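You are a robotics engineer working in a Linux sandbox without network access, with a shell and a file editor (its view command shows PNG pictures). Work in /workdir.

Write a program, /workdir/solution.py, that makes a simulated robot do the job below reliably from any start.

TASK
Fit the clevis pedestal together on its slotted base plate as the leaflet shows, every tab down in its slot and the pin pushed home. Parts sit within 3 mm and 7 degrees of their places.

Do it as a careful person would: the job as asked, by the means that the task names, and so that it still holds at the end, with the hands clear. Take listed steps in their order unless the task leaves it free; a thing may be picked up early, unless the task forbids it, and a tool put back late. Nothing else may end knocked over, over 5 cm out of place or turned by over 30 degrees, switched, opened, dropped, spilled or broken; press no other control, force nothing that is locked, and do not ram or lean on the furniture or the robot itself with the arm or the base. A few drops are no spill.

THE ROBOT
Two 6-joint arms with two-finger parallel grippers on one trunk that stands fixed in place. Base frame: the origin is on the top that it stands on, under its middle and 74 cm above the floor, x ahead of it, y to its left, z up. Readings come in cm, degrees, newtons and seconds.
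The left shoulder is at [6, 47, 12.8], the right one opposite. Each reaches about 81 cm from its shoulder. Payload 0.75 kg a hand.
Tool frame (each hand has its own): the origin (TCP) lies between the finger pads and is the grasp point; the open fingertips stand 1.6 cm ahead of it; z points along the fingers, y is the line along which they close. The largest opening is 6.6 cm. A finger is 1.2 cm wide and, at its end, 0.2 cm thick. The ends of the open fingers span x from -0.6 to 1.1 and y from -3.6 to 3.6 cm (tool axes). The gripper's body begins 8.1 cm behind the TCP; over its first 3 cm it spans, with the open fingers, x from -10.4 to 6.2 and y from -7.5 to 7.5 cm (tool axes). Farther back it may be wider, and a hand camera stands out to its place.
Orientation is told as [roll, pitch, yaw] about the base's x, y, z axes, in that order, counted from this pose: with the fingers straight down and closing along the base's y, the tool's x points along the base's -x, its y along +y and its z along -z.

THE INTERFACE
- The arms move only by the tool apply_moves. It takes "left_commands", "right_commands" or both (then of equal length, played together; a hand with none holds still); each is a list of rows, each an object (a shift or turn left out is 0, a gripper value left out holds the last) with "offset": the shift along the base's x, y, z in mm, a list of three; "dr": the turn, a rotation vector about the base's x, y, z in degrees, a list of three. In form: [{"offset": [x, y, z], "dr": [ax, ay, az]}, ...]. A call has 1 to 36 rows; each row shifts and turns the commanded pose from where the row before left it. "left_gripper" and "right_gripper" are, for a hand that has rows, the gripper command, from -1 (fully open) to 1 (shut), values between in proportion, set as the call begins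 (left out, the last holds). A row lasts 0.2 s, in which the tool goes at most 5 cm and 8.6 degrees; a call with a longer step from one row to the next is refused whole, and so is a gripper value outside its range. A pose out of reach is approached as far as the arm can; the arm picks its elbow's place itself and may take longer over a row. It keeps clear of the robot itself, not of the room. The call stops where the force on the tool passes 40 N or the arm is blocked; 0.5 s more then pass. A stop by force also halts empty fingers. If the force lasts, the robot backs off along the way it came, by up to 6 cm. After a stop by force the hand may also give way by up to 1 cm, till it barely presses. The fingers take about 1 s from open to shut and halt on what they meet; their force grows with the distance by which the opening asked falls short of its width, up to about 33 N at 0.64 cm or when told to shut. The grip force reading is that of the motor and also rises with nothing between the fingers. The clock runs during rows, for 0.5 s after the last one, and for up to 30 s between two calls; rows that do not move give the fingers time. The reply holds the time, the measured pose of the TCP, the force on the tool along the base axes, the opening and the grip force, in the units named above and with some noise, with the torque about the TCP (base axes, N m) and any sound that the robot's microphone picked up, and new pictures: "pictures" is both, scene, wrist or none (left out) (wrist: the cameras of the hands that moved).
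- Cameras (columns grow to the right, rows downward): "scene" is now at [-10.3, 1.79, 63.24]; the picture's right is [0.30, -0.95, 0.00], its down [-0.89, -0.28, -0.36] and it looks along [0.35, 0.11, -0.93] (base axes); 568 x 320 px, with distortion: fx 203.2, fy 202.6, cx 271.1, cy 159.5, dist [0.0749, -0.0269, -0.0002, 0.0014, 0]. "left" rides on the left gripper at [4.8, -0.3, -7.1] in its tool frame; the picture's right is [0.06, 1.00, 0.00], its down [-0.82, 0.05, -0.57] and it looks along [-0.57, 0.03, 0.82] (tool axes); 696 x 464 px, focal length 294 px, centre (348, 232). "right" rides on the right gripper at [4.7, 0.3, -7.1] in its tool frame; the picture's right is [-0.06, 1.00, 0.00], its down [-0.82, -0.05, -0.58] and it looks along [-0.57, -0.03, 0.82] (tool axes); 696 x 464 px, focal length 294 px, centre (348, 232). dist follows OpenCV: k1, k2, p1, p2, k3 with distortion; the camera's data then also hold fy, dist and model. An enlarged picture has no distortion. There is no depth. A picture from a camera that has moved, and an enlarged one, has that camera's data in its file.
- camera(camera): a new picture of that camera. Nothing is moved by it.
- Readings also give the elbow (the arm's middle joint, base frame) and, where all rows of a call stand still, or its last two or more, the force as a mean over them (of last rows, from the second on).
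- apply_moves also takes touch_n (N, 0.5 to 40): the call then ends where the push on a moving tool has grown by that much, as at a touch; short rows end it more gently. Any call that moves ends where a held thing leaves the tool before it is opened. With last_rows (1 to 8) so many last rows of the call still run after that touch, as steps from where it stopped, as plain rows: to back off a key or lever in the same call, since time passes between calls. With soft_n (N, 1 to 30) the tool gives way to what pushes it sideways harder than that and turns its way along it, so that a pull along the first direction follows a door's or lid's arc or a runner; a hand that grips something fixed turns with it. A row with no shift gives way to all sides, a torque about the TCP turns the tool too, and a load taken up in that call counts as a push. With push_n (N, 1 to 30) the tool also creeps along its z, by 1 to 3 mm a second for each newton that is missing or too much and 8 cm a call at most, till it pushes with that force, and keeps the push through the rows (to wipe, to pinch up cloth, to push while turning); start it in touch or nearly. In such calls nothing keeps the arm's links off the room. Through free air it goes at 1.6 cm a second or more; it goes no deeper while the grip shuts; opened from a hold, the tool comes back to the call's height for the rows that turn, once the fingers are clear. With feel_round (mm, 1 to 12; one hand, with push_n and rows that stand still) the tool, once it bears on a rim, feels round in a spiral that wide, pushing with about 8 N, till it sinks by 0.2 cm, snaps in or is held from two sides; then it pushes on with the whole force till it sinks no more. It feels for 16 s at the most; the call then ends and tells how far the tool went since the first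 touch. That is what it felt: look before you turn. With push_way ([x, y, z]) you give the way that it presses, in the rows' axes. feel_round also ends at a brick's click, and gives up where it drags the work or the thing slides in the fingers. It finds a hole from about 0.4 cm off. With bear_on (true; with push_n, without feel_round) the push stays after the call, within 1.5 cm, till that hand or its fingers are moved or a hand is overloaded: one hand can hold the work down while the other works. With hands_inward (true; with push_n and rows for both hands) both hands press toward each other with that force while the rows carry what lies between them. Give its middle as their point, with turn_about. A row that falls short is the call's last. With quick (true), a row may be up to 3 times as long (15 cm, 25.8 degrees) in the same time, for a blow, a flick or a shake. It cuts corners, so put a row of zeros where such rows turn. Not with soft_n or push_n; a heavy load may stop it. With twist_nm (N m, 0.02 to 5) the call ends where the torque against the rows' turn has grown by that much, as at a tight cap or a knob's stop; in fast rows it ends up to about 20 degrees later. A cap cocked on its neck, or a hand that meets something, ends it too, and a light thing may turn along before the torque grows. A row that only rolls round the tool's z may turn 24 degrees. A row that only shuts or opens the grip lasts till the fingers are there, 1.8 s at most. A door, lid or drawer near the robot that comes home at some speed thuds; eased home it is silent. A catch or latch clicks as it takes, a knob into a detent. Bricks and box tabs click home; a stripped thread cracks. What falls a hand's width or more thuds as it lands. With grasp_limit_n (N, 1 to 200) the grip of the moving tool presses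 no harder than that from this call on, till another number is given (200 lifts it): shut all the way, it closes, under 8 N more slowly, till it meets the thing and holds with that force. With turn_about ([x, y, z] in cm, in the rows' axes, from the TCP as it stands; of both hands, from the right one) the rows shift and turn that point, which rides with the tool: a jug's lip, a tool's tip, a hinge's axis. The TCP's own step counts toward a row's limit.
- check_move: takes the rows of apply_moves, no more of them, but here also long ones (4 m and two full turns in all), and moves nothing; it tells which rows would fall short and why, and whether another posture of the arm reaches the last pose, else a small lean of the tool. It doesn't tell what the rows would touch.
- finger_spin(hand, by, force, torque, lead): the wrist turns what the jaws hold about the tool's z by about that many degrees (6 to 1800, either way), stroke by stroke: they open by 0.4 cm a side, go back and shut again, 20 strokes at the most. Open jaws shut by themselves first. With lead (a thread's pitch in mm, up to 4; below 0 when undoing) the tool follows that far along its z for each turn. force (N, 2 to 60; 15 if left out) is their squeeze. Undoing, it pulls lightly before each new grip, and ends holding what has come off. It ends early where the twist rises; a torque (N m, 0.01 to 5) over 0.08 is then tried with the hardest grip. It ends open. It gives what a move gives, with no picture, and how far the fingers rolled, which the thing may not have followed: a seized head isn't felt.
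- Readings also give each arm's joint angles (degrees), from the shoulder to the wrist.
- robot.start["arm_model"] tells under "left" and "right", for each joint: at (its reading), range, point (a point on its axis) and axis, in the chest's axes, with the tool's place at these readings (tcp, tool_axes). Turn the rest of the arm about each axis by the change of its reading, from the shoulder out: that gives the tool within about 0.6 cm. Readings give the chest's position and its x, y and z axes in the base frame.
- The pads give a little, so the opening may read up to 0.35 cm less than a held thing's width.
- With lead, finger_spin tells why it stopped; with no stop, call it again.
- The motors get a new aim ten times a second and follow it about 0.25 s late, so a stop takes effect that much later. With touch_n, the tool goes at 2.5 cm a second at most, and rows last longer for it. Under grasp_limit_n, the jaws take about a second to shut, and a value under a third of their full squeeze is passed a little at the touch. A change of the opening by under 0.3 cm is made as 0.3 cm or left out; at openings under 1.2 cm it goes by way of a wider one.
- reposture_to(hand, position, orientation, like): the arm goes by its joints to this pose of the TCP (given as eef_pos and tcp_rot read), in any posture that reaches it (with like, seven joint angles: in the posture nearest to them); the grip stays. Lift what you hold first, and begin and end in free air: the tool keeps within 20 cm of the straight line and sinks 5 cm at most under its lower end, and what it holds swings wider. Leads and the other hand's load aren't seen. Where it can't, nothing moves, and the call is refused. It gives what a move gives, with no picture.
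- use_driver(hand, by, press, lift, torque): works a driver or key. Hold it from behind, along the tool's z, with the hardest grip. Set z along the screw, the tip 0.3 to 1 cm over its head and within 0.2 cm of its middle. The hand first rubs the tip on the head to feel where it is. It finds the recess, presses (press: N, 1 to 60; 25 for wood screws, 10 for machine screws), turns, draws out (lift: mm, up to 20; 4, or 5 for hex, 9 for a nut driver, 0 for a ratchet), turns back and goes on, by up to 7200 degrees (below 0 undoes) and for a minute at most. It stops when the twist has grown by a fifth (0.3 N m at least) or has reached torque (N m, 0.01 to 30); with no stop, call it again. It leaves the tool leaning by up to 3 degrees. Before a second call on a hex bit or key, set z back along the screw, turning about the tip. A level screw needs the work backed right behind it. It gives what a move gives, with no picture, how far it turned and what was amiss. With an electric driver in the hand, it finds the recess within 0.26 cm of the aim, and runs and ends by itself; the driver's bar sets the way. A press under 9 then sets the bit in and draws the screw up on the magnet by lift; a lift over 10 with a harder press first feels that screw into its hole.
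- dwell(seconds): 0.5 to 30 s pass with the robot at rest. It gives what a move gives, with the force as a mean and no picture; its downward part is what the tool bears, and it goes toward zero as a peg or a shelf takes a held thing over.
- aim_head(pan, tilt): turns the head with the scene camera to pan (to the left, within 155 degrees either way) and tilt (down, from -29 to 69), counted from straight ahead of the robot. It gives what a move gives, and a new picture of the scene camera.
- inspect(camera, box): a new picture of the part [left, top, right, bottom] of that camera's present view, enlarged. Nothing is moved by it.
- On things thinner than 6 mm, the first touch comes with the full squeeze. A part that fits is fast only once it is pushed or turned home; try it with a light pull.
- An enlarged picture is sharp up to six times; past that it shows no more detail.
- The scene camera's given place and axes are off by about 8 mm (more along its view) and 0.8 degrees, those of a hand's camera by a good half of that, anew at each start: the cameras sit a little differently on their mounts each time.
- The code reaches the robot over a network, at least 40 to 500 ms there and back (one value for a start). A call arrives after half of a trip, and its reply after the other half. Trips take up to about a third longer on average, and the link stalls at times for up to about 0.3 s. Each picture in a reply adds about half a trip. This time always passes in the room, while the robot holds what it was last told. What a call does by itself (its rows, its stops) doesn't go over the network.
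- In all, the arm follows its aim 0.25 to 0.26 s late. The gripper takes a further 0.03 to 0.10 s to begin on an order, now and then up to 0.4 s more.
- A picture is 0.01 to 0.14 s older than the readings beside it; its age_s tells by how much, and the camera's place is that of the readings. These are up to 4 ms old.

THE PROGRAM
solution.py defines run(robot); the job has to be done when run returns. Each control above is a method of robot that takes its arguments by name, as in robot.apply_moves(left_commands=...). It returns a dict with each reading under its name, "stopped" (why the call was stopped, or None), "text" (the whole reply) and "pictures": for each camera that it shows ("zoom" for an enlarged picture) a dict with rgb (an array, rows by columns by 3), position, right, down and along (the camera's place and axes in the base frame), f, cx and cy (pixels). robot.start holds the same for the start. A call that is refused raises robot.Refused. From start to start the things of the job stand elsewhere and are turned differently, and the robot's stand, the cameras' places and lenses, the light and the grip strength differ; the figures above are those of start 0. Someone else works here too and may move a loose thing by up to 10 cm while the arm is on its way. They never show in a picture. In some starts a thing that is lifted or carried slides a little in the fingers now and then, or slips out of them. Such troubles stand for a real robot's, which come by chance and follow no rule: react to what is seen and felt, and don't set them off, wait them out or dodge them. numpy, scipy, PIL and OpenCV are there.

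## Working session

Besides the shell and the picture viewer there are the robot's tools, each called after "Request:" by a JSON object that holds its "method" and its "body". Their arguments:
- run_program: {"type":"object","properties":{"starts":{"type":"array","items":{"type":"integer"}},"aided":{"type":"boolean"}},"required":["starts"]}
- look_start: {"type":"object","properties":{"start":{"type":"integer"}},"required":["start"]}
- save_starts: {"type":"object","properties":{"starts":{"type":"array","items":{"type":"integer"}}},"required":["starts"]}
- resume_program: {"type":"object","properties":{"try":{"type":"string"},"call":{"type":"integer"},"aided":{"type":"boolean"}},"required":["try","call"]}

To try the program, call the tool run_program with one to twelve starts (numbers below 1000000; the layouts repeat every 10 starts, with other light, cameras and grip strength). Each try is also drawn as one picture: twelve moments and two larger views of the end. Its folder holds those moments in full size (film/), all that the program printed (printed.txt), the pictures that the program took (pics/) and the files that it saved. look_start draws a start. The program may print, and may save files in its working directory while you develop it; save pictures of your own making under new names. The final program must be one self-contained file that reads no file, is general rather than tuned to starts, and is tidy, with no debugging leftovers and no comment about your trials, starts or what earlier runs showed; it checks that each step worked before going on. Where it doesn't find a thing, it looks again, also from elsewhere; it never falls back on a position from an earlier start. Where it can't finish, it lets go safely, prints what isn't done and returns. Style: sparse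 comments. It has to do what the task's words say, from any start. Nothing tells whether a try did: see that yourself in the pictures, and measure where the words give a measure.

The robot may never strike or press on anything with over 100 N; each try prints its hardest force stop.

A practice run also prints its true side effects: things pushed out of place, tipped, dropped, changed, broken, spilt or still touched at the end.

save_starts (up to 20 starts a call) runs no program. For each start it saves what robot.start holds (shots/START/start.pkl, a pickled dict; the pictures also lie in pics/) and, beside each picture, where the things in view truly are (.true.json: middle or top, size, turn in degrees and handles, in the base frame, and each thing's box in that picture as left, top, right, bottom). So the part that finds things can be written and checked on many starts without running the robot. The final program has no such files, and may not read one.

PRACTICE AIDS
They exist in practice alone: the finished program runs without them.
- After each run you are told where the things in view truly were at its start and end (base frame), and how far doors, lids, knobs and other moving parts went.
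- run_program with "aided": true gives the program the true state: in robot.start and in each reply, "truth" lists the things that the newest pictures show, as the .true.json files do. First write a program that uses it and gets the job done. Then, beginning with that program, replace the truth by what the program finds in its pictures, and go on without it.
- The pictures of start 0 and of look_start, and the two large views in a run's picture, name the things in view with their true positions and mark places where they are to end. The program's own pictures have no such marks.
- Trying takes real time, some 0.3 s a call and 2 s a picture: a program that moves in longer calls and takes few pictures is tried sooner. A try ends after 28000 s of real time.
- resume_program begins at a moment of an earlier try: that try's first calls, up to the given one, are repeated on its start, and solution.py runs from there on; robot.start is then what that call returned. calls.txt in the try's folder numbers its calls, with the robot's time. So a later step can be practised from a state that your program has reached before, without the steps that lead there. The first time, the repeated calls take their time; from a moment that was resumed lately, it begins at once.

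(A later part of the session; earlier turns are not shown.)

```bash
cd /workdir && wc -l src/*.py && cat src/k_job.py
```

```text
    86 src/a_geom.py
   258 src/b_shape.py
   152 src/c_parts.py
   213 src/d_vision.py
   244 src/e_arm.py
   158 src/f_rig.py
   203 src/fa_survey.py
   196 src/g_bench.py
   254 src/h_plan.py
   224 src/i_eyes.py
   327 src/k_job.py
  2315 total
# ---------------------------------------------------------------- the job

class Entry:
    """The way of a held part down into its seat."""
    attempts = 5

    def __init__(self, scene, arm, seat):
        self.scene, self.rig, self.arm, self.seat, self.kind = scene, scene.rig, arm, seat, arm.load.kind
        self.nose = carry(inv(seat), seat[:3, 3] - self.kind.out * (self.kind.gates[0] if self.kind.short else TAB))

    @property
    def outward(self):
        return self.rig.base[:3, :3] @ self.kind.out

    def at(self, out):
        aside = self.kind.berth * np.clip((out - self.kind.gates[0] - 7) / 9, 0, 1)
        return self.rig.base @ shifted(self.seat, self.kind.out * out) @ pose(X * aside) @ inv(self.arm.hold)

    def room(self, out):
        return self.scene.room(hand(self.at(out), self.arm.width), self.scene.obstacles(self.arm.load))

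    def error(self):
        """How far out the part's leading end is, and how far aside."""
        T, home = self.arm.T @ self.arm.hold, self.at(0) @ self.arm.hold
        note('    at', gap(inv(self.rig.base) @ T, self.seat) / [1, 1, 1, DEG, DEG, DEG], self.arm.reading('wrist_force'))  #D
        shift = carry(T, self.nose) - carry(home, self.nose)
        return shift @ self.outward, norm(np.cross(shift, self.outward))

    def line_up(self):
        """Comes up to the first opening in steps that all go one way, so that the joints' lag gets known."""
        for out in (10, 7, 5, 4, 3.2, 2.5, 1.8):
            self.arm.move(self.at(self.kind.gates[0] + out), speed=2, finish=0.5)
            if self.error()[1] < 0.6 and out < 6:
                break

    def through(self, gate, feel):
        arm = self.arm
        if gate < self.kind.gates[0]:
            arm.move(self.at(gate + 2), speed=3, learn=False)
        for beyond in (4, 7, 10):
            arm.move(self.at(gate - beyond), speed=1.5, learn=False)
            if self.error()[0] < gate - 2.2:
                return True
            if arm.reading('wrist_force') @ self.outward > 4:
                break
        if feel:
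            arm.feel(-self.outward)
        return feel and self.error()[0] < gate - 2.2

    def enter(self, attempt):
        if not all(self.through(gate, attempt > 0 and gate == TAB) for gate in self.kind.gates):
            return False
        if not self.arm.adrift:
            self.arm.move(self.at(-2), speed=2, learn=False)
        return self.error()[0] < 3.3

    def withdraw(self):
        by = self.kind.gates[0] + 13 - self.error()[0]
        self.arm.move(shifted(self.arm.T, self.outward * by), speed=3, learn=False)
        self.arm.anchor()


class Threading(Entry):
    """The pin's way through the lugs. It rides low in their holes, since a lug that is lifted topples."""
    attempts, sink = 2, 0.6

    def at(self, out):
        return shifted(super().at(out), -self.sink * Z)

    def enter(self, attempt):
        out, strains = self.error()[0], 0
        last = next((by for by in range(self.kind.short) if self.room(by) > 1), self.kind.short)
        while out > last and strains < 4:
            out = max(last, out - (2.2 if any(gate - 4 < out < gate + 5 for gate in self.kind.gates) else 4.5))
            self.arm.move(self.at(out), speed=1.5, learn=out > self.kind.gates[0])
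            self.error()  #D
            if self.scene.strained(self.scene.look(self.arm)):
                out, strains, self.sink = self.error()[0] + 4, strains + 1, min(self.sink + 0.35, 1.4)
                self.arm.move(self.at(out), speed=1.5, learn=False)
        return self.error()[0] < 18

    def withdraw(self):
        for out in np.arange(self.error()[0] + 5, self.kind.gates[0] + 18, 5):
            self.arm.move(self.at(out), speed=2, learn=False)


class Job(Scene):

    def strained(self, views):
        """Whether a lug is about to come out of its slot."""
        for lug, T in self.audit(views, [part for part in self.built if part.shape is LUG]):
            note('    lug', T is not None and gap(T, lug.T)[[2, 4]] / [1, DEG])  #D
            if T is None or T[2, 3] - lug.at[2] > 1.05 or deviation(lug.kind, T, lug.seat)[1] > 9.5 * DEG:
                return True
        return False

    def grasp(self, hold, part, S):
        """Measures the part from where the hand is and from just before it, goes in and shuts the fingers."""
        arm, arm.opening = hold.arm, hold.opening
        near = carry(inv(hold.grip), part.shape.cloud) - TIP
        inside = -near[np.abs(near[:, 0]) < 9, 2].min(initial=0)
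        part.T = nearest(part.kind, part.T, hold.T)
        T, views = self.spot(arm, part, S)
        arm.move(backed(T @ hold.grip, inside + 28), backed(T @ hold.grip, inside + 12), speed=15)
        part.T = self.spot(arm, part, S, views)[0]
        goal = part.T @ hold.grip
        for by in [inside + 3] + [inside - 5] * int(inside > 8) + [0]:
            arm.move(backed(goal, by), speed=5)
            arm.settle(backed(goal, by), max(0.27 * hold.slack, 1.0) if by else 1.2, TIP, 3)
            miss = gap(inv(arm.T) @ backed(goal, by), np.eye(4))
            if norm(miss) > 3.5:
                break
        else:
            arm.grip(0)
        note('  grasp', arm.name, '%.1f' % arm.width, arm.reading('grasp_force'), miss / [1, 1, 1, DEG, DEG, DEG])  #D
        if arm.opening or not hold.width - 4 < arm.width < hold.width + 2:
            arm.grip(hold.opening)
            arm.move(backed(arm.T, 40), speed=10)
            raise Trouble(f'the fingers missed the {part.kind.name}')
        arm.load, arm.hold = part, motion(miss * [1, 0, 1, 0, 1, 0], np.zeros(3)) @ inv(hold.grip)
        arm.waiting = shifted(arm.T, 30 * Z)

    def let_go(self, arm):
        arm.bear([(arm.T, np.zeros(3))], TIP)
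        arm.load.T = arm.T @ arm.hold
        arm.load = None
        arm.grip(min(max(arm.width + 2 * PLAY + 1, 12.5), WIDEST))
        arm.move(backed(arm.T, 40), speed=8, finish=4)

    def vantage(self, hold):
        """A pose before the grip and a little aside, from which the part shows more than its rim."""
        points, outer = self.obstacles(), np.sign(hold.tool[:3, 1] @ (hold.T[:3, 3] - hold.arm.chain.shoulder))
        for by, aside in product((60, 85, 110), (35, -35, 0)):
            T = hold.tool @ pose((0, aside * outer, -by))
            if hold.arm.reaches(T) and self.room(hand(T, WIDEST), points) > 10:
                return T
        return backed(hold.tool, 35)

    def approach(self, hold):
        hold.arm.opening = WIDEST
        self.travel(hold.arm, self.vantage(hold), finish=4)

    def pick(self, hold, part):
        self.approach(hold)
        self.grasp(hold, part, spread((4, 4, 2), (1, 1, 3)))
        hold.arm.move(shifted(hold.arm.T, 22 * Z), speed=5, finish=4)

    def hand_over(self, giving, taking, part):
        giver = giving.arm
        self.approach(taking)
        self.travel(giver, backed(giving.tool, 50))
        self.approach(taking)
        giver.move(giving.tool, speed=15)
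        part.T = giver.T @ giver.hold
        self.grasp(taking, part, spread((5, 3, 5), (2, 7, 2), giver.T))
        self.let_go(giver)

    def watch(self, hold, part, start):
        """Brings the other hand to where it sees the seat."""
        out = self.rig.base[:3, :3] @ part.kind.out
        poses = [shifted(hold.tool, out * by) for by in (part.kind.gates[0], 0, part.kind.gates[0] + 15)]
        above = [shifted(T, Z * max(0, poses[-1][2, 3] + 60 - T[2, 3])) for T in (start, poses[-1])]
        poses += [backed(hold.tool, 40)] + list(self.between(hold.arm, *map(hold.arm.chain.drawn_in, above)))
        other, body = self.other(hold.arm), Body(part.shape, shifted(hold.T, out * 8))
        if not other.load:
            other.opening = WIDEST
            with suppress(Trouble):
                self.travel(other, self.lookout(other, body, poses, hold.width), finish=5)

    def insert(self, hold, part):
        arm, kind = hold.arm, part.kind
        goal = shifted(inv(self.rig.base) @ hold.T, -kind.out * kind.short)
        entry = (Threading if kind.short else Entry)(self, arm, goal)
        self.travel(arm, entry.at(kind.gates[0] + 16))
        self.watch(hold, part, arm.T)
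        for attempt in range(entry.attempts):
            views = self.look(arm)
            if attempt:
                self.review(views)
            if entry.room(kind.short) < -0.5 or not arm.reaches(entry.at(kind.short)):
                raise Trouble(f'the {kind.name} has slid too far in the fingers')
            if self.due() is not kind or self.crooked():
                return
            entry.line_up()
            if entry.enter(attempt):
                self.let_go(arm)
                body = Body(part.shape, part.T)
                self.lodge(part, min(self.vacant(kind), key=lambda seat: misfit(kind, goal, seat)))
                return self.review(self.views(body, arm))
            entry.withdraw()
        arm.shunned.append(hold.tool)
        raise Trouble(f'the {kind.name} does not go in')

    def set_down(self, hold):
        arm = hold.arm
        goal = hold.T @ inv(arm.hold)
        self.travel(arm, shifted(goal, 25 * Z))
        arm.move(shifted(goal, 8 * Z), speed=5)
        for by in range(4, -9, -3):
            arm.move(shifted(goal, by * Z), speed=2, learn=False)
            if arm.T[2, 3] - goal[2, 3] > by + 2.5:
                break
        self.let_go(arm)

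    def bring(self, part):
        """Takes a part to a vacant seat, or else to a better place to take it from."""
        (first, *passing, last), seated = Planner(self, part).holds()
        note('==', part.kind.name, *(describe(h) for h in (first, *passing, last)), seated)  #D
        if not self.holder(part):
            if seated and not passing:
                self.approach(first)
                self.watch(last, part, first.tool)
            self.pick(first, part)
        if passing:
            self.hand_over(*passing, part)
        if seated:
            self.insert(last, part)
        else:
            self.set_down(last)

    def press(self, part):
        """Pushes a built part home with the fingertips."""
        part.presses += 1
        kind, out = part.kind, self.rig.base[:3, :3] @ part.kind.out
        hold, body = pressing(self, part), Body(part.shape, self.rig.base @ part.T)
        arm, tool = hold.arm, inv(self.rig.base) @ hold.tool
        touch = next((by for by in np.arange(0, 20, 0.25)
                      if clearance(hand(shifted(hold.tool, -out * by), hold.width), body.cloud) < 0), STANDOFF)
        end = touch + max((part.T - part.seat)[:3, 3] @ kind.out, 0) + 4
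        arm.opening = hold.width
        self.travel(arm, backed(hold.tool, 30))
        self.watch(Hold(arm, body.T, inv(body.T) @ hold.tool, hold.width), part, hold.tool)
        self.views(body, arm)
        for by in np.r_[0, np.arange(end, touch - 9, -1.5 if kind.short else -2.5)[::-1]]:
            arm.move(self.rig.base @ shifted(tool, -kind.out * by), speed=2 if by else 8, learn=by < touch)
            note('  press', arm.name, touch, by, gap(inv(self.rig.base) @ arm.T, tool)[:3], arm.reading('wrist_force'))  #D
            if kind.short and by > touch - 2 and self.pushed_enough(part, self.views(body, arm)):
                break
        arm.move(self.rig.base @ tool, backed(self.rig.base @ tool, 30), speed=4, finish=4)
        arm.grip(WIDEST)
        self.review(self.views(body, arm))

    def pushed_enough(self, pin, views):
        for _, T in self.audit(views, [pin]):
            pin.T = pin.T if T is None else T
            note('    pin', gap(pin.T, pin.seat)[:3])  #D
        return (pin.T - pin.seat)[:3, 3] @ pin.kind.out < 0.6 or self.strained(views)

    def free_base(self):
        """Draws the base plate away from the trunk if it has got too near to it."""
        for _ in range(4):
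            plate = Part(PLINTH, self.rig.base)
            lack = 18 - clearance([self.trunk], plate.cloud)
            hold = lack > 0 and pulling(self, plate)
            if not hold:
                return
            note('== pull', lack, describe(hold))  #D
            self.approach(hold)
            self.grasp(hold, plate, spread((2, 2, 1), (0.5, 0.5, 1)))
            hold.arm.move(shifted(hold.arm.T, X * min(lack + 20, 55)), speed=4, learn=False)
            self.let_go(hold.arm)
            self.survey()

    def due(self):
        return next(filter(self.vacant, STEPS), None)

    def crooked(self):
        return [part for part in self.built if not part.home]

    def step(self):
        """Presses a part home that is not, or else brings the next one."""
        kind, held = self.due(), [part for part in self.loose if self.holder(part)]
        if self.crooked():
            part = min(self.crooked(), key=lambda part: part.presses)
            if part.presses < 4:
                self.press(part)
            elif part is self.built[-1] and not part.kind.short:
                self.dislodge(part)
            else:
                raise Trouble(f'the {part.kind.name} does not go home')
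        elif held and held[0].kind is not kind:
            self.set_down(Planner(self, held[0]).aside()[1])
        elif parts := held or [part for part in self.loose if part.kind is kind]:
            self.bring(min(parts, key=lambda part: norm(part.at - self.rig.base[:3, 3])))
        else:
            raise Trouble(f'no {kind.name} is to be seen')

    def recover(self):
        for arm in self.arms:
            arm.adrift = True
            if arm.load:
                arm.load.T = arm.T @ arm.hold
                self.link.call('dwell', seconds=1.5)
                if arm.width < 2:
                    arm.load.doubted, arm.load = True, None
            if not arm.load and arm.width < 2:
                arm.move(backed(arm.T, 40), speed=10, learn=False)
                arm.opening = WIDEST
        self.search()
        self.free_base()

    def work(self):
        troubles, upset = 0, False
        while (self.due() or self.crooked()) and troubles < 5:
            save_job(self)  #D
            try:
                if upset:
                    self.recover()
                upset = False
                self.step()
            except Trouble as trouble:
                note('TROUBLE', trouble)  #D
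                print('TROUBLE', self.link.readings['clock'], trouble)  #D
                troubles, upset = troubles + 1, True
        self.park()


def run(robot):
    job = Job(robot)
    watch_job(job)  #D
    try:
        job.begin()
        job.work()
    except Trouble as trouble:
        print(f'Stopped: {trouble}.')
    left = [f'{len(job.vacant(kind))} x {kind.name}' for kind in STEPS if job.vacant(kind)]
    print('Not fitted: ' + ', '.join(left) if left else 'The pedestal is fitted together.')
```

```bash
cd /workdir && cat src/i_eyes.py && cat src/h_plan.py
```

```text
# ---------------------------------------------------------------- keeping track of the parts

class Scene(Bench):
    """Finds and measures the base plate and the parts."""

    def vacant(self, kind):
        return [seat for seat in kind.seats if not any(part.seat is seat for part in self.built)]

    def missing(self):
        return [kind for kind in STEPS for _ in range(len(self.vacant(kind)) - sum(p.kind is kind for p in self.loose))]

    def cover(self, *but):
        return [body for body in self.things() + [self.trunk] if body not in but]

    def survey(self):
        """Looks over the table with the hands out of the way, and finds the base plate again."""
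        self.park()
        survey = Survey(self.rig.panorama())
        self.rig.loosen(2, 1)
        if not self.rig.state[:2].any() or not self.rig.register([survey.view], self.built, self.loose + [self.trunk]):
            steel = survey.grown(survey.grown(survey.hue == STEEL, 4), -22) & survey.table & ~survey.covered(self.trunk)
            state, cov = self.rig.state.copy(), self.rig.cov.copy()
            for lead in survey.leads(PLINTH, steel, np.zeros_like(steel), 5):
                self.rig.put(nearest(PLINTH, lead.T, self.rig.base))
                if self.rig.register([survey.view], self.built, [self.trunk]):
                    break
                self.rig.state[:], self.rig.cov[:] = state, cov
            else:
                keep(self, survey)  #D
                raise Trouble('the base plate is not to be seen')
        return survey

    def calibrate(self, arm):
        """Learns the arm's errors from how the base plate shows in a few postures."""
        for place, yaw, lean in (((0, 50, 136), -90, 0), ((0, 10, 100), -20, 0), ((30, 70, 100), -120, 30)):
            T = facing(self.rig.base[:3, 3] + np.array(place) * [1, arm.side, 1], yaw * arm.side, lean)
            if arm.reaches(T):
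                self.travel(arm, T, finish=4)
                self.rig.register([self.rig.view(arm.name)], self.built, [])
        self.park()

    def begin(self):
        for arm in self.arms:
            self.travel(arm, self.rest(arm), finish=6)
            self.rig.sight_fingers(arm)
        self.survey()
        for arm in self.arms:
            self.calibrate(arm)
        survey = self.survey()
        self.boards, self.outline = survey.boards(), survey.outline()
        self.loose = survey.find(self.missing(), self.assembly() + [self.trunk], self.boards)
        self.racks = [Body(part.kind.rack, part.T) for part in self.loose
                      if part.kind.rack and part.T[2, 2] > 0.99 and any(over(board, part.at) for board in self.boards)]
        if any(part.kind.short and part.T[:3, 0] @ self.rig.base[:3, 0] < 0 for part in self.loose):
            self.rig.state[2] += np.pi
        snap('survey', [survey.view], self.loose + self.assembly())  #D
        keep(self, survey)  #D

    def lose(self, part):
        self.loose.remove(part)
        self.lost.insert(0, part.middle)

    def search(self):
        """Looks for missing parts where the head sees something like them, and where they were last."""
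        survey = self.survey()
        scene = self.missing(), self.assembly() + self.loose + [self.trunk], self.boards
        places = [part.middle for part in survey.find(*scene)] + self.lost + survey.stains(*scene)
        note('search', [k.name for k in self.missing()], *(p.round() for p in places))  #D
        for k, place in enumerate(places):
            if self.missing() and all(norm((place - earlier)[:2]) > 45 for earlier in places[:k]):
                points = self.obstacles()
                ground = np.mean([0, *points[np.linalg.norm((points - place)[:, :2], axis=1) < 50, 2]])
                place = np.r_[place[:2], 0.7 * ground]
                views = self.around(place + 15 * Z)
                keep(self, survey, views, place=place)  #D
                self.hunt([survey.view] + views, place)
        if not self.missing():
            self.lost = []

    def around(self, target):
        """Views of a place from several sides, taken from well above it; they differ from one time to the next."""
        views, veer = [], self.link.readings['clock'] % 30 - 15
        for arm in (arm for arm in self.arms if not arm.load):
            arm.opening = WIDEST
            for yaw in bearing(target - arm.chain.shoulder) + veer + np.array([55, -10, -75]) * arm.side:
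                for T in (self.aimed(arm, target, yaw, lean, 270, 0.4) for lean in (22, 8, 36)):
                    if awkwardness(arm, T) < 5 and arm.reaches(T) and self.route(arm, T, 20):
                        self.travel(arm, T, finish=5)
                        views.append(self.rig.view(arm.name, target, 320))
                        break
            self.park()
        return views

    def hunt(self, views, place):
        """Measures the parts round a place anew, and finds missing ones there."""
        for view in views:
            found = fit([view], self.things(), [self.trunk], spread(1.5, 0.3), place, 2)
            if found.amount > 60 and found.share > 0.35:
                view.put(inv(found.move) @ view.T)
        near = [part for part in self.loose if norm(part.at - place) < 150 and not self.holder(part)]
        by_base = norm(self.rig.base[:3, 3] - place) < 160
        for part, T in self.audit(views, self.built[1:] * by_base + near):
            part.T = part.T if T is None else T
        for kind in self.missing():
            if part := Hunt(views, self.cover()).find(kind, place):
                snap('hunt', views[1:4], [part], self.cover())  #D
                part.stray = True
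                self.loose.append(part)
                for seat in self.vacant(kind):
                    if part.seat is None and self.entered(kind, inv(self.rig.base) @ part.T, seat):
                        self.lodge(part, seat)
        for part, T in self.audit(views, near):
            if T is None:
                note('  GONE', part.kind.name, part.at)  #D
                self.lose(part)
        if by_base:
            self.review(self.rig.register(views, self.built, self.loose + [self.trunk]))

    def spot(self, arm, part, guesses, S, earlier=()):
        """Measures a part with this hand's camera; gives its pose and the views."""
        cover = self.cover(part)
        views = [*earlier, self.rig.view(arm.name, part.middle, 70 + 2.6 * part.shape.radius)]
        body = Body(part.shape, self.measure(views, part, guesses, S, part.middle, cover)[0])
        found = fit(views[-1:], [body], cover, spread(0.7, 0.3), body.middle, 2)
        body.T = found.move @ body.T
        note('  spot %.2f %.0f' % (found.share, found.amount), gap(body.T, part.T) / [1, 1, 1, DEG, DEG, DEG], found.z[:3] * .7)  #D
        snap('spot', views, [body], cover)  #D
        if found.share < 0.48:
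            if not self.holder(part):
                self.lose(part)
            raise Trouble(f'the {part.kind.name} is not where it was')
        return body.T, views

    def views(self, body, arm):
        """Both hands' pictures of a body near the base plate, their cameras put right by that plate."""
        self.rig.loosen(0.7, 0.4)
        views = [self.rig.view(arm.name), self.rig.view(self.other(arm).name, body.middle, 160 + body.shape.radius)]
        views = self.rig.register(views, self.built, self.loose + [self.trunk])
        if not views:
            raise Trouble('the base plate is not where it was')
        return views

    def measure(self, views, part, guesses, S, pivot, cover):
        """The part's pose near one of the guesses, and the fit there."""
        tried = [(fit(views, [Body(part.shape, T)], cover, S, pivot), T) for T in guesses]
        found, T = max(tried, key=lambda option: option[0].amount * option[0].share)
        T = found.move @ T
        found = fit(views, [Body(part.shape, T)], cover, spread(0.6, 0.9), pivot, 0)
        return found.move @ T, found

    def look(self, arm):
        """Measures how the part lies in the hand; gives the views."""
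        part = arm.load
        part.T = arm.T @ arm.hold
        views = self.views(part, arm)
        tool, cover = arm.T, self.cover(part)
        for mm, angles in ((4, [0]), (7, range(-60, 61, 12))):
            guesses = [tool @ motion(np.r_[0, 0, 0, Y * angle * DEG], TIP) @ arm.hold for angle in angles]
            T, found = self.measure(views, part, guesses, spread((mm, 1.5, mm), (2, 6, 2), tool), carry(tool, TIP), cover)
            if min(found.shares, default=0) > 0.6:
                break
        note('  look', np.array(found.shares), '%.0f' % found.amount, gap(inv(tool) @ T @ inv(arm.hold), np.eye(4)) / [1, 1, 1, DEG, DEG, DEG], 'base', self.rig.state[:3] / [1, 1, DEG])  #D
        snap('look', views, [Body(part.shape, T)] + self.assembly())  #D
        if found.share < 0.45:
            raise Trouble(f'the {part.kind.name} is not to be seen in the hand')
        part.T, arm.hold = T, inv(tool) @ T
        return views

    def audit(self, views, parts):
        """The parts that the views show enough of, each with its pose there, or None if it is gone."""
        cover, seen = self.cover(), []
        for part in parts:
            body = cover[(self.built + self.loose).index(part)]
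            others = [thing for thing in cover if thing is not body]
            found = fit(views, [body], others, spread(0.4, 0.8), tries=0)
            T = found.move @ body.T
            if found.extent > (45 if part.home else 15):
                if found.share < 0.7 or not part.home or part.kind.short:
                    S = spread(1 + 1.5 * abs(part.kind.out), (4, 4, 2), self.rig.base)
                    T, found = self.measure(views, part, [body.T], S, body.at, others)
                seen.append((part, part.T @ inv(body.T) @ T if found.share > 0.42 else None))
        return seen

    @staticmethod
    def entered(kind, T, seat):
        out = (T - seat)[:3, 3] @ kind.out
        off, askew = deviation(kind, T, shifted(seat, kind.out * out))
        return off < 4.5 and askew < 11 * DEG and -5 < out < np.median(kind.gates) - 1.5

    def lodge(self, part, seat):
        """Counts a loose part as built, though not as home until that is seen."""
        self.loose.remove(part)
        self.built.append(part)
        part.T = nearest(part.kind, inv(self.rig.base) @ part.T, seat)
        part.seat, part.home, part.presses = seat, False, 0

    def dislodge(self, part):
        self.built.remove(part)
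        self.loose.append(part)
        part.T, part.seat, part.stray = self.rig.base @ part.T, None, True

    def review(self, views):
        """Sees which of the built parts are home, and which are not in their seats at all."""
        gone = None
        for part, T in self.audit(views, self.built[1:]):
            if T is None:
                note('  UNSEATED and gone', part.kind.name)  #D
                gone = part
                self.dislodge(part)
                self.lose(part)
                continue
            if not part.home or deviation(part.kind, T, part.seat)[0] > 1.2:  #D
                note('  review', part.kind.name, gap(T, part.seat) / [1, 1, 1, DEG, DEG, DEG])  #D
            limits = (2.2, 5 * DEG) if part.home or part.presses > 2 else (1.3, 3 * DEG)
            part.home = np.less(deviation(part.kind, T, part.seat), limits).all()
            part.T = motion(gap(T, part.seat) / 2, part.seat[:3, 3]) @ part.seat if part.home else T
            if not self.entered(part.kind, T, part.seat):
                note('  UNSEATED', part.kind.name)  #D
                self.dislodge(part)
        snap('review', views[-2:], self.assembly()[::-1])  #D
        if gone:
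            raise Trouble(f'the {gone.kind.name} did not stay in its seat')


# ---------------------------------------------------------------- choosing grips

SLACK, PLAY, STANDOFF = 8.0, 3.5, 14.0
DEAREST, LIFT = 20.0, 40 * Z
NO_WAY = 2 * DEAREST, []


def awkwardness(arm, tools):
    """A rough cost of each of these tool poses for the arm."""
    wrist = tools[..., :3, :3] @ arm.chain.wrist + tools[..., :3, 3] - arm.chain.shoulder
    outward, ahead = unit(wrist * [1, 1, 0]), tools[..., :3, 2]
    aside, stretch = np.cross(Z, outward), np.linalg.norm(wrist, axis=-1) / arm.chain.span
    lean, roll = (np.arccos(c.clip(-1, 1)) for c in (-ahead[..., 2], (tools[..., :3, 1] * aside).sum(-1)))
    cost = ((lean / (40 * DEG)) ** 2 + 2 * (ahead * aside).sum(-1) ** 2 + 0.25 * (roll / (80 * DEG)) ** 3
            + (np.maximum(stretch - 0.88, 0) / 0.1) ** 2 + (np.maximum(stretch - 0.93, 0) / 0.017) ** 2)
    for T in arm.shunned:
        cost = cost + 4 * np.exp(-(((tools - T) / [0.5, 0.5, 0.5, 90]) ** 2).sum((-2, -1)))
    return np.where((stretch < 0.98) & (lean < 82 * DEG), cost, np.inf)


def backed(T, by):
    return T @ pose(-Z * by)


class Options:
    """What it costs an arm to hold a part in one of some poses, for each grip; guessed first, tested on demand.

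    slacks: by how much each finger may stand off the part when open, the best first; away: the move that follows.
    """

    def __init__(self, arm, poses, grips, widths, slacks, points, away, extra=0.0):
        self.arm, self.poses, self.widths, self.slacks, self.points, self.away = arm, poses, widths, slacks, points, away
        self.grips, self.tools = grips, poses[:, None] @ grips
        self.cost = np.maximum(awkwardness(arm, self.tools), awkwardness(arm, pose(away) @ self.tools) - 0.5) + extra
        self.holds = {}

    def test(self, hold):
        """What this hold costs more for want of room."""
        T = backed(hold.tool, 1.5 * (len(self.slacks) > 1))
        room = Bench.room(hand(T, hold.opening), self.points)
        if (room > 0.4 and all(self.arm.reaches(P) for P in (T, shifted(T, self.away), backed(T, 35)))
                and all(Bench.room(hand(shifted(T, self.away * part), hold.width), self.points) > 0.4
                        for part in (0.2, 0.4, 0.6))
                and self.arm.allowed(T, hold.opening)):
            return 2.5 * max(1 - room / 5, 0) ** 2 + 0.4 * (self.slacks[0] - hold.slack)
        return np.inf

    def confirmed(self, grip):
        """The hold for this grip's best pose, if that has been tested; tests it if not."""
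        k = self.cost[:, grip].argmin()
        if (k, grip) in self.holds:
            return self.holds[k, grip]
        holds = [Hold(self.arm, self.poses[k], self.grips[grip], self.widths[grip], slack, self.away)
                 for slack in self.slacks]
        costs = [self.test(hold) for hold in holds]
        self.cost[k, grip] += min(costs)
        self.holds[k, grip] = holds[np.argmin(costs)]
        return None


class Hold:
    """An arm's grip on a part, and the part's pose for which it is meant."""

    def __init__(self, arm, T, grip, width, slack=SLACK, away=LIFT):
        self.arm, self.T, self.grip, self.width, self.slack, self.away = arm, T, grip, width, slack, away
        self.tool, self.opening = T @ grip, min(width + 2 * slack, WIDEST)


def cheapest(choices):
    """The cost and the hold that are best among all these options."""
    while choices and (best := min(choices, key=lambda options: options.cost.min())).cost.min() < DEAREST:
        if hold := best.confirmed(best.cost.min(0).argmin()):
            return best.cost.min(), hold
    return NO_WAY


def way_out(part, points):
    """The move that lifts a stray part with the least rubbing on its neighbours."""
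    tree, cloud = cKDTree(points), part.cloud
    ways = [Z] + [unit(Z + lean * R @ X) for lean in (0.4, 1, 2.5) for R in spun(Z, 8)] * part.stray
    rubs = [sum((tree.query(cloud + way * by, distance_upper_bound=2)[0] < 1.6).sum() for by in range(8, 40, 4))
            for way in ways]
    return ways[np.argmin(rubs - 40 * np.array(ways)[:, 2])] * norm(LIFT)


def pressing(bench, part):
    """The hold whose fingertips stand just off the part's crown."""
    kind, out = part.kind, bench.rig.base[:3, :3] @ part.kind.out
    side, width = np.cross(kind.out, Y), 13.0 * (kind.shape is BOSS)
    tips = np.array([pose(kind.crown, rot(Y * a * DEG) @ np.array([side * s, Y * s, -kind.out]).T) @ pose(-TIP)
                     for a in range(-70, 71, 10) for s in PAIR])
    poses = np.array([shifted(T, out * STANDOFF) for T in bench.rig.base @ part.T @ kind.turns
                      if T[:3, :3] @ kind.out @ out > 0])
    slant = 3 * (1 + tips[:, :3, 2] @ kind.out)
    _, hold = cheapest([Options(arm, poses, tips, [width] * len(tips), [PLAY], bench.obstacles(), out * 10, slant)
                        for arm in bench.arms if not arm.load])
    if not hold:
        raise Trouble(f'no hand can press the {kind.name} home')
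    return hold


def pulling(bench, plate):
    """A free hand's hold on the base plate, between a hole and the rim."""
    points, grips = bench.obstacles()[len(BASE.cloud):], PLINTH.grips
    lever = np.abs((plate.T @ PLINTH.turns[:, None] @ grips)[..., 1, 3] - plate.at[1]) / 30
    slant = np.where(grips[:, 2, 2] < -0.95, 0, np.inf)
    return cheapest([Options(arm, plate.T @ PLINTH.turns, grips, PLINTH.widths, [2.5], points, LIFT, lever + slant)
                     for arm in bench.arms if not arm.load])[1]


class Planner:
    """Finds how a part gets from where it is into a seat: in one hand, or passed from one to the other."""

    def __init__(self, bench, part):
        self.bench, self.part, kind = bench, part, part.kind
        self.points, self.clearings = bench.obstacles(part), bench.clearings(part)
        self.grips, self.widths, self.costs = kind.grips, kind.widths, kind.costs.copy()
        holder = bench.holder(part)
        if holder:
            self.grips = np.concatenate([self.grips, inv(holder.hold)[None]])
            self.widths, self.costs = np.r_[self.widths, holder.width], np.r_[self.costs, 0]
        self.fitting = {len(kind.grips)}
        self.starts = self.options(part.T @ kind.turns, (SLACK, PLAY), way_out(part, self.points))
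        for arm, start in self.starts.items():
            if holder or arm.load:
                start.cost[:] = np.inf
            if arm is holder:
                start.cost[0, -1], start.holds[0, len(kind.grips)] = 0, Hold(arm, part.T, self.grips[-1], arm.width)

    def options(self, poses, slacks, away=LIFT, extra=lambda arm: 0):
        return {arm: Options(arm, poses, self.grips, self.widths, slacks, self.points, away, extra(arm))
                for arm in self.bench.arms}

    @cached_property
    def ends(self):
        base, kind = self.bench.rig.base, self.part.kind
        goals = np.concatenate([base @ shifted(seat, kind.out * kind.short) @ kind.turns
                                for seat in self.bench.vacant(kind)])
        return self.options(goals, [PLAY], base[:3, :3] @ kind.out * (kind.gates[0] + 25),
                            lambda arm: np.linalg.norm(goals[:, :3, 3] - arm.chain.shoulder, axis=1)[:, None] / 500)

    def fits(self, grip):
        """Whether the grip is known to keep the hand off the part; tests it if not."""
        if grip in self.fitting:
            return True
        self.fitting.add(grip)
        if clearance(hand(self.grips[grip], self.widths[grip] + 4), self.part.shape.cloud) < 0.8:
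            self.costs[grip] = np.inf
        return False

    def direct(self, starts, ends):
        """The cost and the holds of the best way in one hand."""
        arms = self.bench.arms
        while True:
            total = np.array([starts[arm].cost.min(0) + ends[arm].cost.min(0) + self.costs for arm in arms])
            if total.min() > DEAREST:
                return NO_WAY
            k, grip = np.unravel_index(total.argmin(), total.shape)
            start = self.fits(grip) and starts[arms[k]].confirmed(grip)
            if end := start and ends[arms[k]].confirmed(grip):
                return total.min(), [start, end]

    def shortlist(self, options, count):
        """The cheapest holds that stand the tests, not too much alike, with their costs."""
        found, left = [], np.zeros(len(self.costs))
        while len(found) < count:
            total = options.cost.min(0) + self.costs + left
            grip = total.argmin()
            if total[grip] > DEAREST:
                break
            if hold := self.fits(grip) and options.confirmed(grip):
                found.append((total[grip] - left[grip], hold))
                alike = np.abs(self.grips - self.grips[grip])[:, :3].max(1) < (0.2, 0.2, 0.2, 12)
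                left = left + 1.5 * alike.all(1)
                left[grip] = np.inf
        return found

    def set_down(self, spots, rests):
        turns = np.array([spin @ R for R in rests for spin in spun(Z, 24)])
        poses = np.array([pose((*spot, z), R) @ pose(-self.part.shape.middle)
                          for spot in spots for R, z in zip(turns, self.part.kind.heights(turns, False))])
        order, ways = np.arange(len(poses))[:, None] // len(turns) * 0.3, [NO_WAY]
        for arm, starts in self.starts.items():
            for cost, start in self.shortlist(starts, 12):
                more, end = cheapest([Options(arm, poses, start.grip[None], [start.width], (SLACK, PLAY), self.points,
                                              LIFT, order)])
                ways += [(cost + more, [start, end])] * bool(end)
        return min(ways, key=lambda way: way[0])

    def relayed(self):
        """By way of a bare place on the table, for a part that stands firmly; the holds end there."""
        for spot in self.clearings if self.part.shape is BOSS else ():
            cost, holds = self.set_down([spot], self.part.kind.rests[:1])
            if holds:
                again = self.options(holds[1].T @ self.part.kind.turns, [SLACK])
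                yield cost + 2.5 + self.direct(again, self.ends)[0], holds

    def meeting(self, giver, taker, turn):
        """The part's pose in which both hands can have it, low over a bare stretch of the table."""
        grips = giver.grip, turn @ taker.grip
        shut, nearing = hand(grips[0], giver.width + 2 * PLAY), hand(grips[1], taker.opening)
        pairs = (shut, hand(grips[1], taker.width)), (hand(grips[0], giver.width), nearing)
        if any(Bench.apart(*pair[::way]) < 4 for pair in pairs for way in PAIR):
            return None
        down, across = unit(grips[0][:3, 2] + grips[1][:3, 2]), unit(grips[0][:3, 2] - grips[1][:3, 2])
        world = np.array([-Z, -Y * giver.arm.side, np.cross(Z, Y * giver.arm.side)])
        R = world.T @ np.array([down, across, np.cross(down, across)])
        for spot, rise, yaw in product(self.clearings, (55, 80, 110, 150), (0, 25, -25)):
            T = pose((*spot, rise), rot(Z * yaw * DEG) @ R) @ pose(-self.part.shape.middle)
            tools = [(arm, backed(T @ grip, by)) for arm, grip in zip((giver.arm, taker.arm), grips) for by in (0, 50)]
            if max(awkwardness(*tool) for tool in tools) < 5.5:
                hulls = [Body(body.shape, T @ body.T) for body in shut + nearing] + [Body(self.part.shape.envelope, T)]
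                if Bench.room(hulls, self.points) > 15 and all(arm.reaches(tool) for arm, tool in tools):
                    return T
        return None

    def passed(self, limit):
        options = []
        for arm in self.bench.arms:
            givers = self.shortlist(self.starts[arm], 36)
            takers = self.shortlist(self.ends[self.bench.other(arm)], 36) if givers else []
            for (a, giver), (b, taker) in product(givers, takers):
                grips = self.part.kind.turns @ taker.grip
                angles = np.arccos((grips[:, :3, 2] @ giver.grip[:3, 2]).clip(-1, 1)) / DEG
                apart = np.linalg.norm((grips - giver.grip)[:, :3] @ np.r_[TIP, 1], axis=1)
                costs = a + b + 2.5 + ((angles - 105) / 40) ** 2 + 10 / (apart + 1)
                options += [(costs[k], giver, taker, self.part.kind.turns[k])
                            for k in np.nonzero((angles > 60) & (angles < 155) & (apart > 10) & (costs < limit))[0]]
        for cost, giver, taker, turn in sorted(options, key=lambda option: option[0])[:1500]:
            T = self.meeting(giver, taker, turn)
            if T is not None:
                return cost, [giver, Hold(giver.arm, T, giver.grip, giver.width),
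                              Hold(taker.arm, T @ turn, taker.grip, taker.width), taker]
        return NO_WAY

    def holds(self):
        """The holds from the first to the last, and whether they end at a seat."""
        (cost, holds), seated = self.direct(self.starts, self.ends), True
        for other in self.relayed() if cost > 5 else ():
            if other[0] < cost:
                (cost, holds), seated = other, False
        if cost > 6 and (other := self.passed(cost))[1]:
            (cost, holds), seated = other, True
        self.cost = cost  #D
        return (holds, seated) if holds else (self.aside(), False)

    def aside(self):
        """The holds that leave the part on a bare stretch of the table."""
        holds = self.set_down(self.clearings, self.part.kind.rests)[1]
        if not holds:
            raise Trouble(f'no grip suits the {self.part.kind.name}')
        return holds
```

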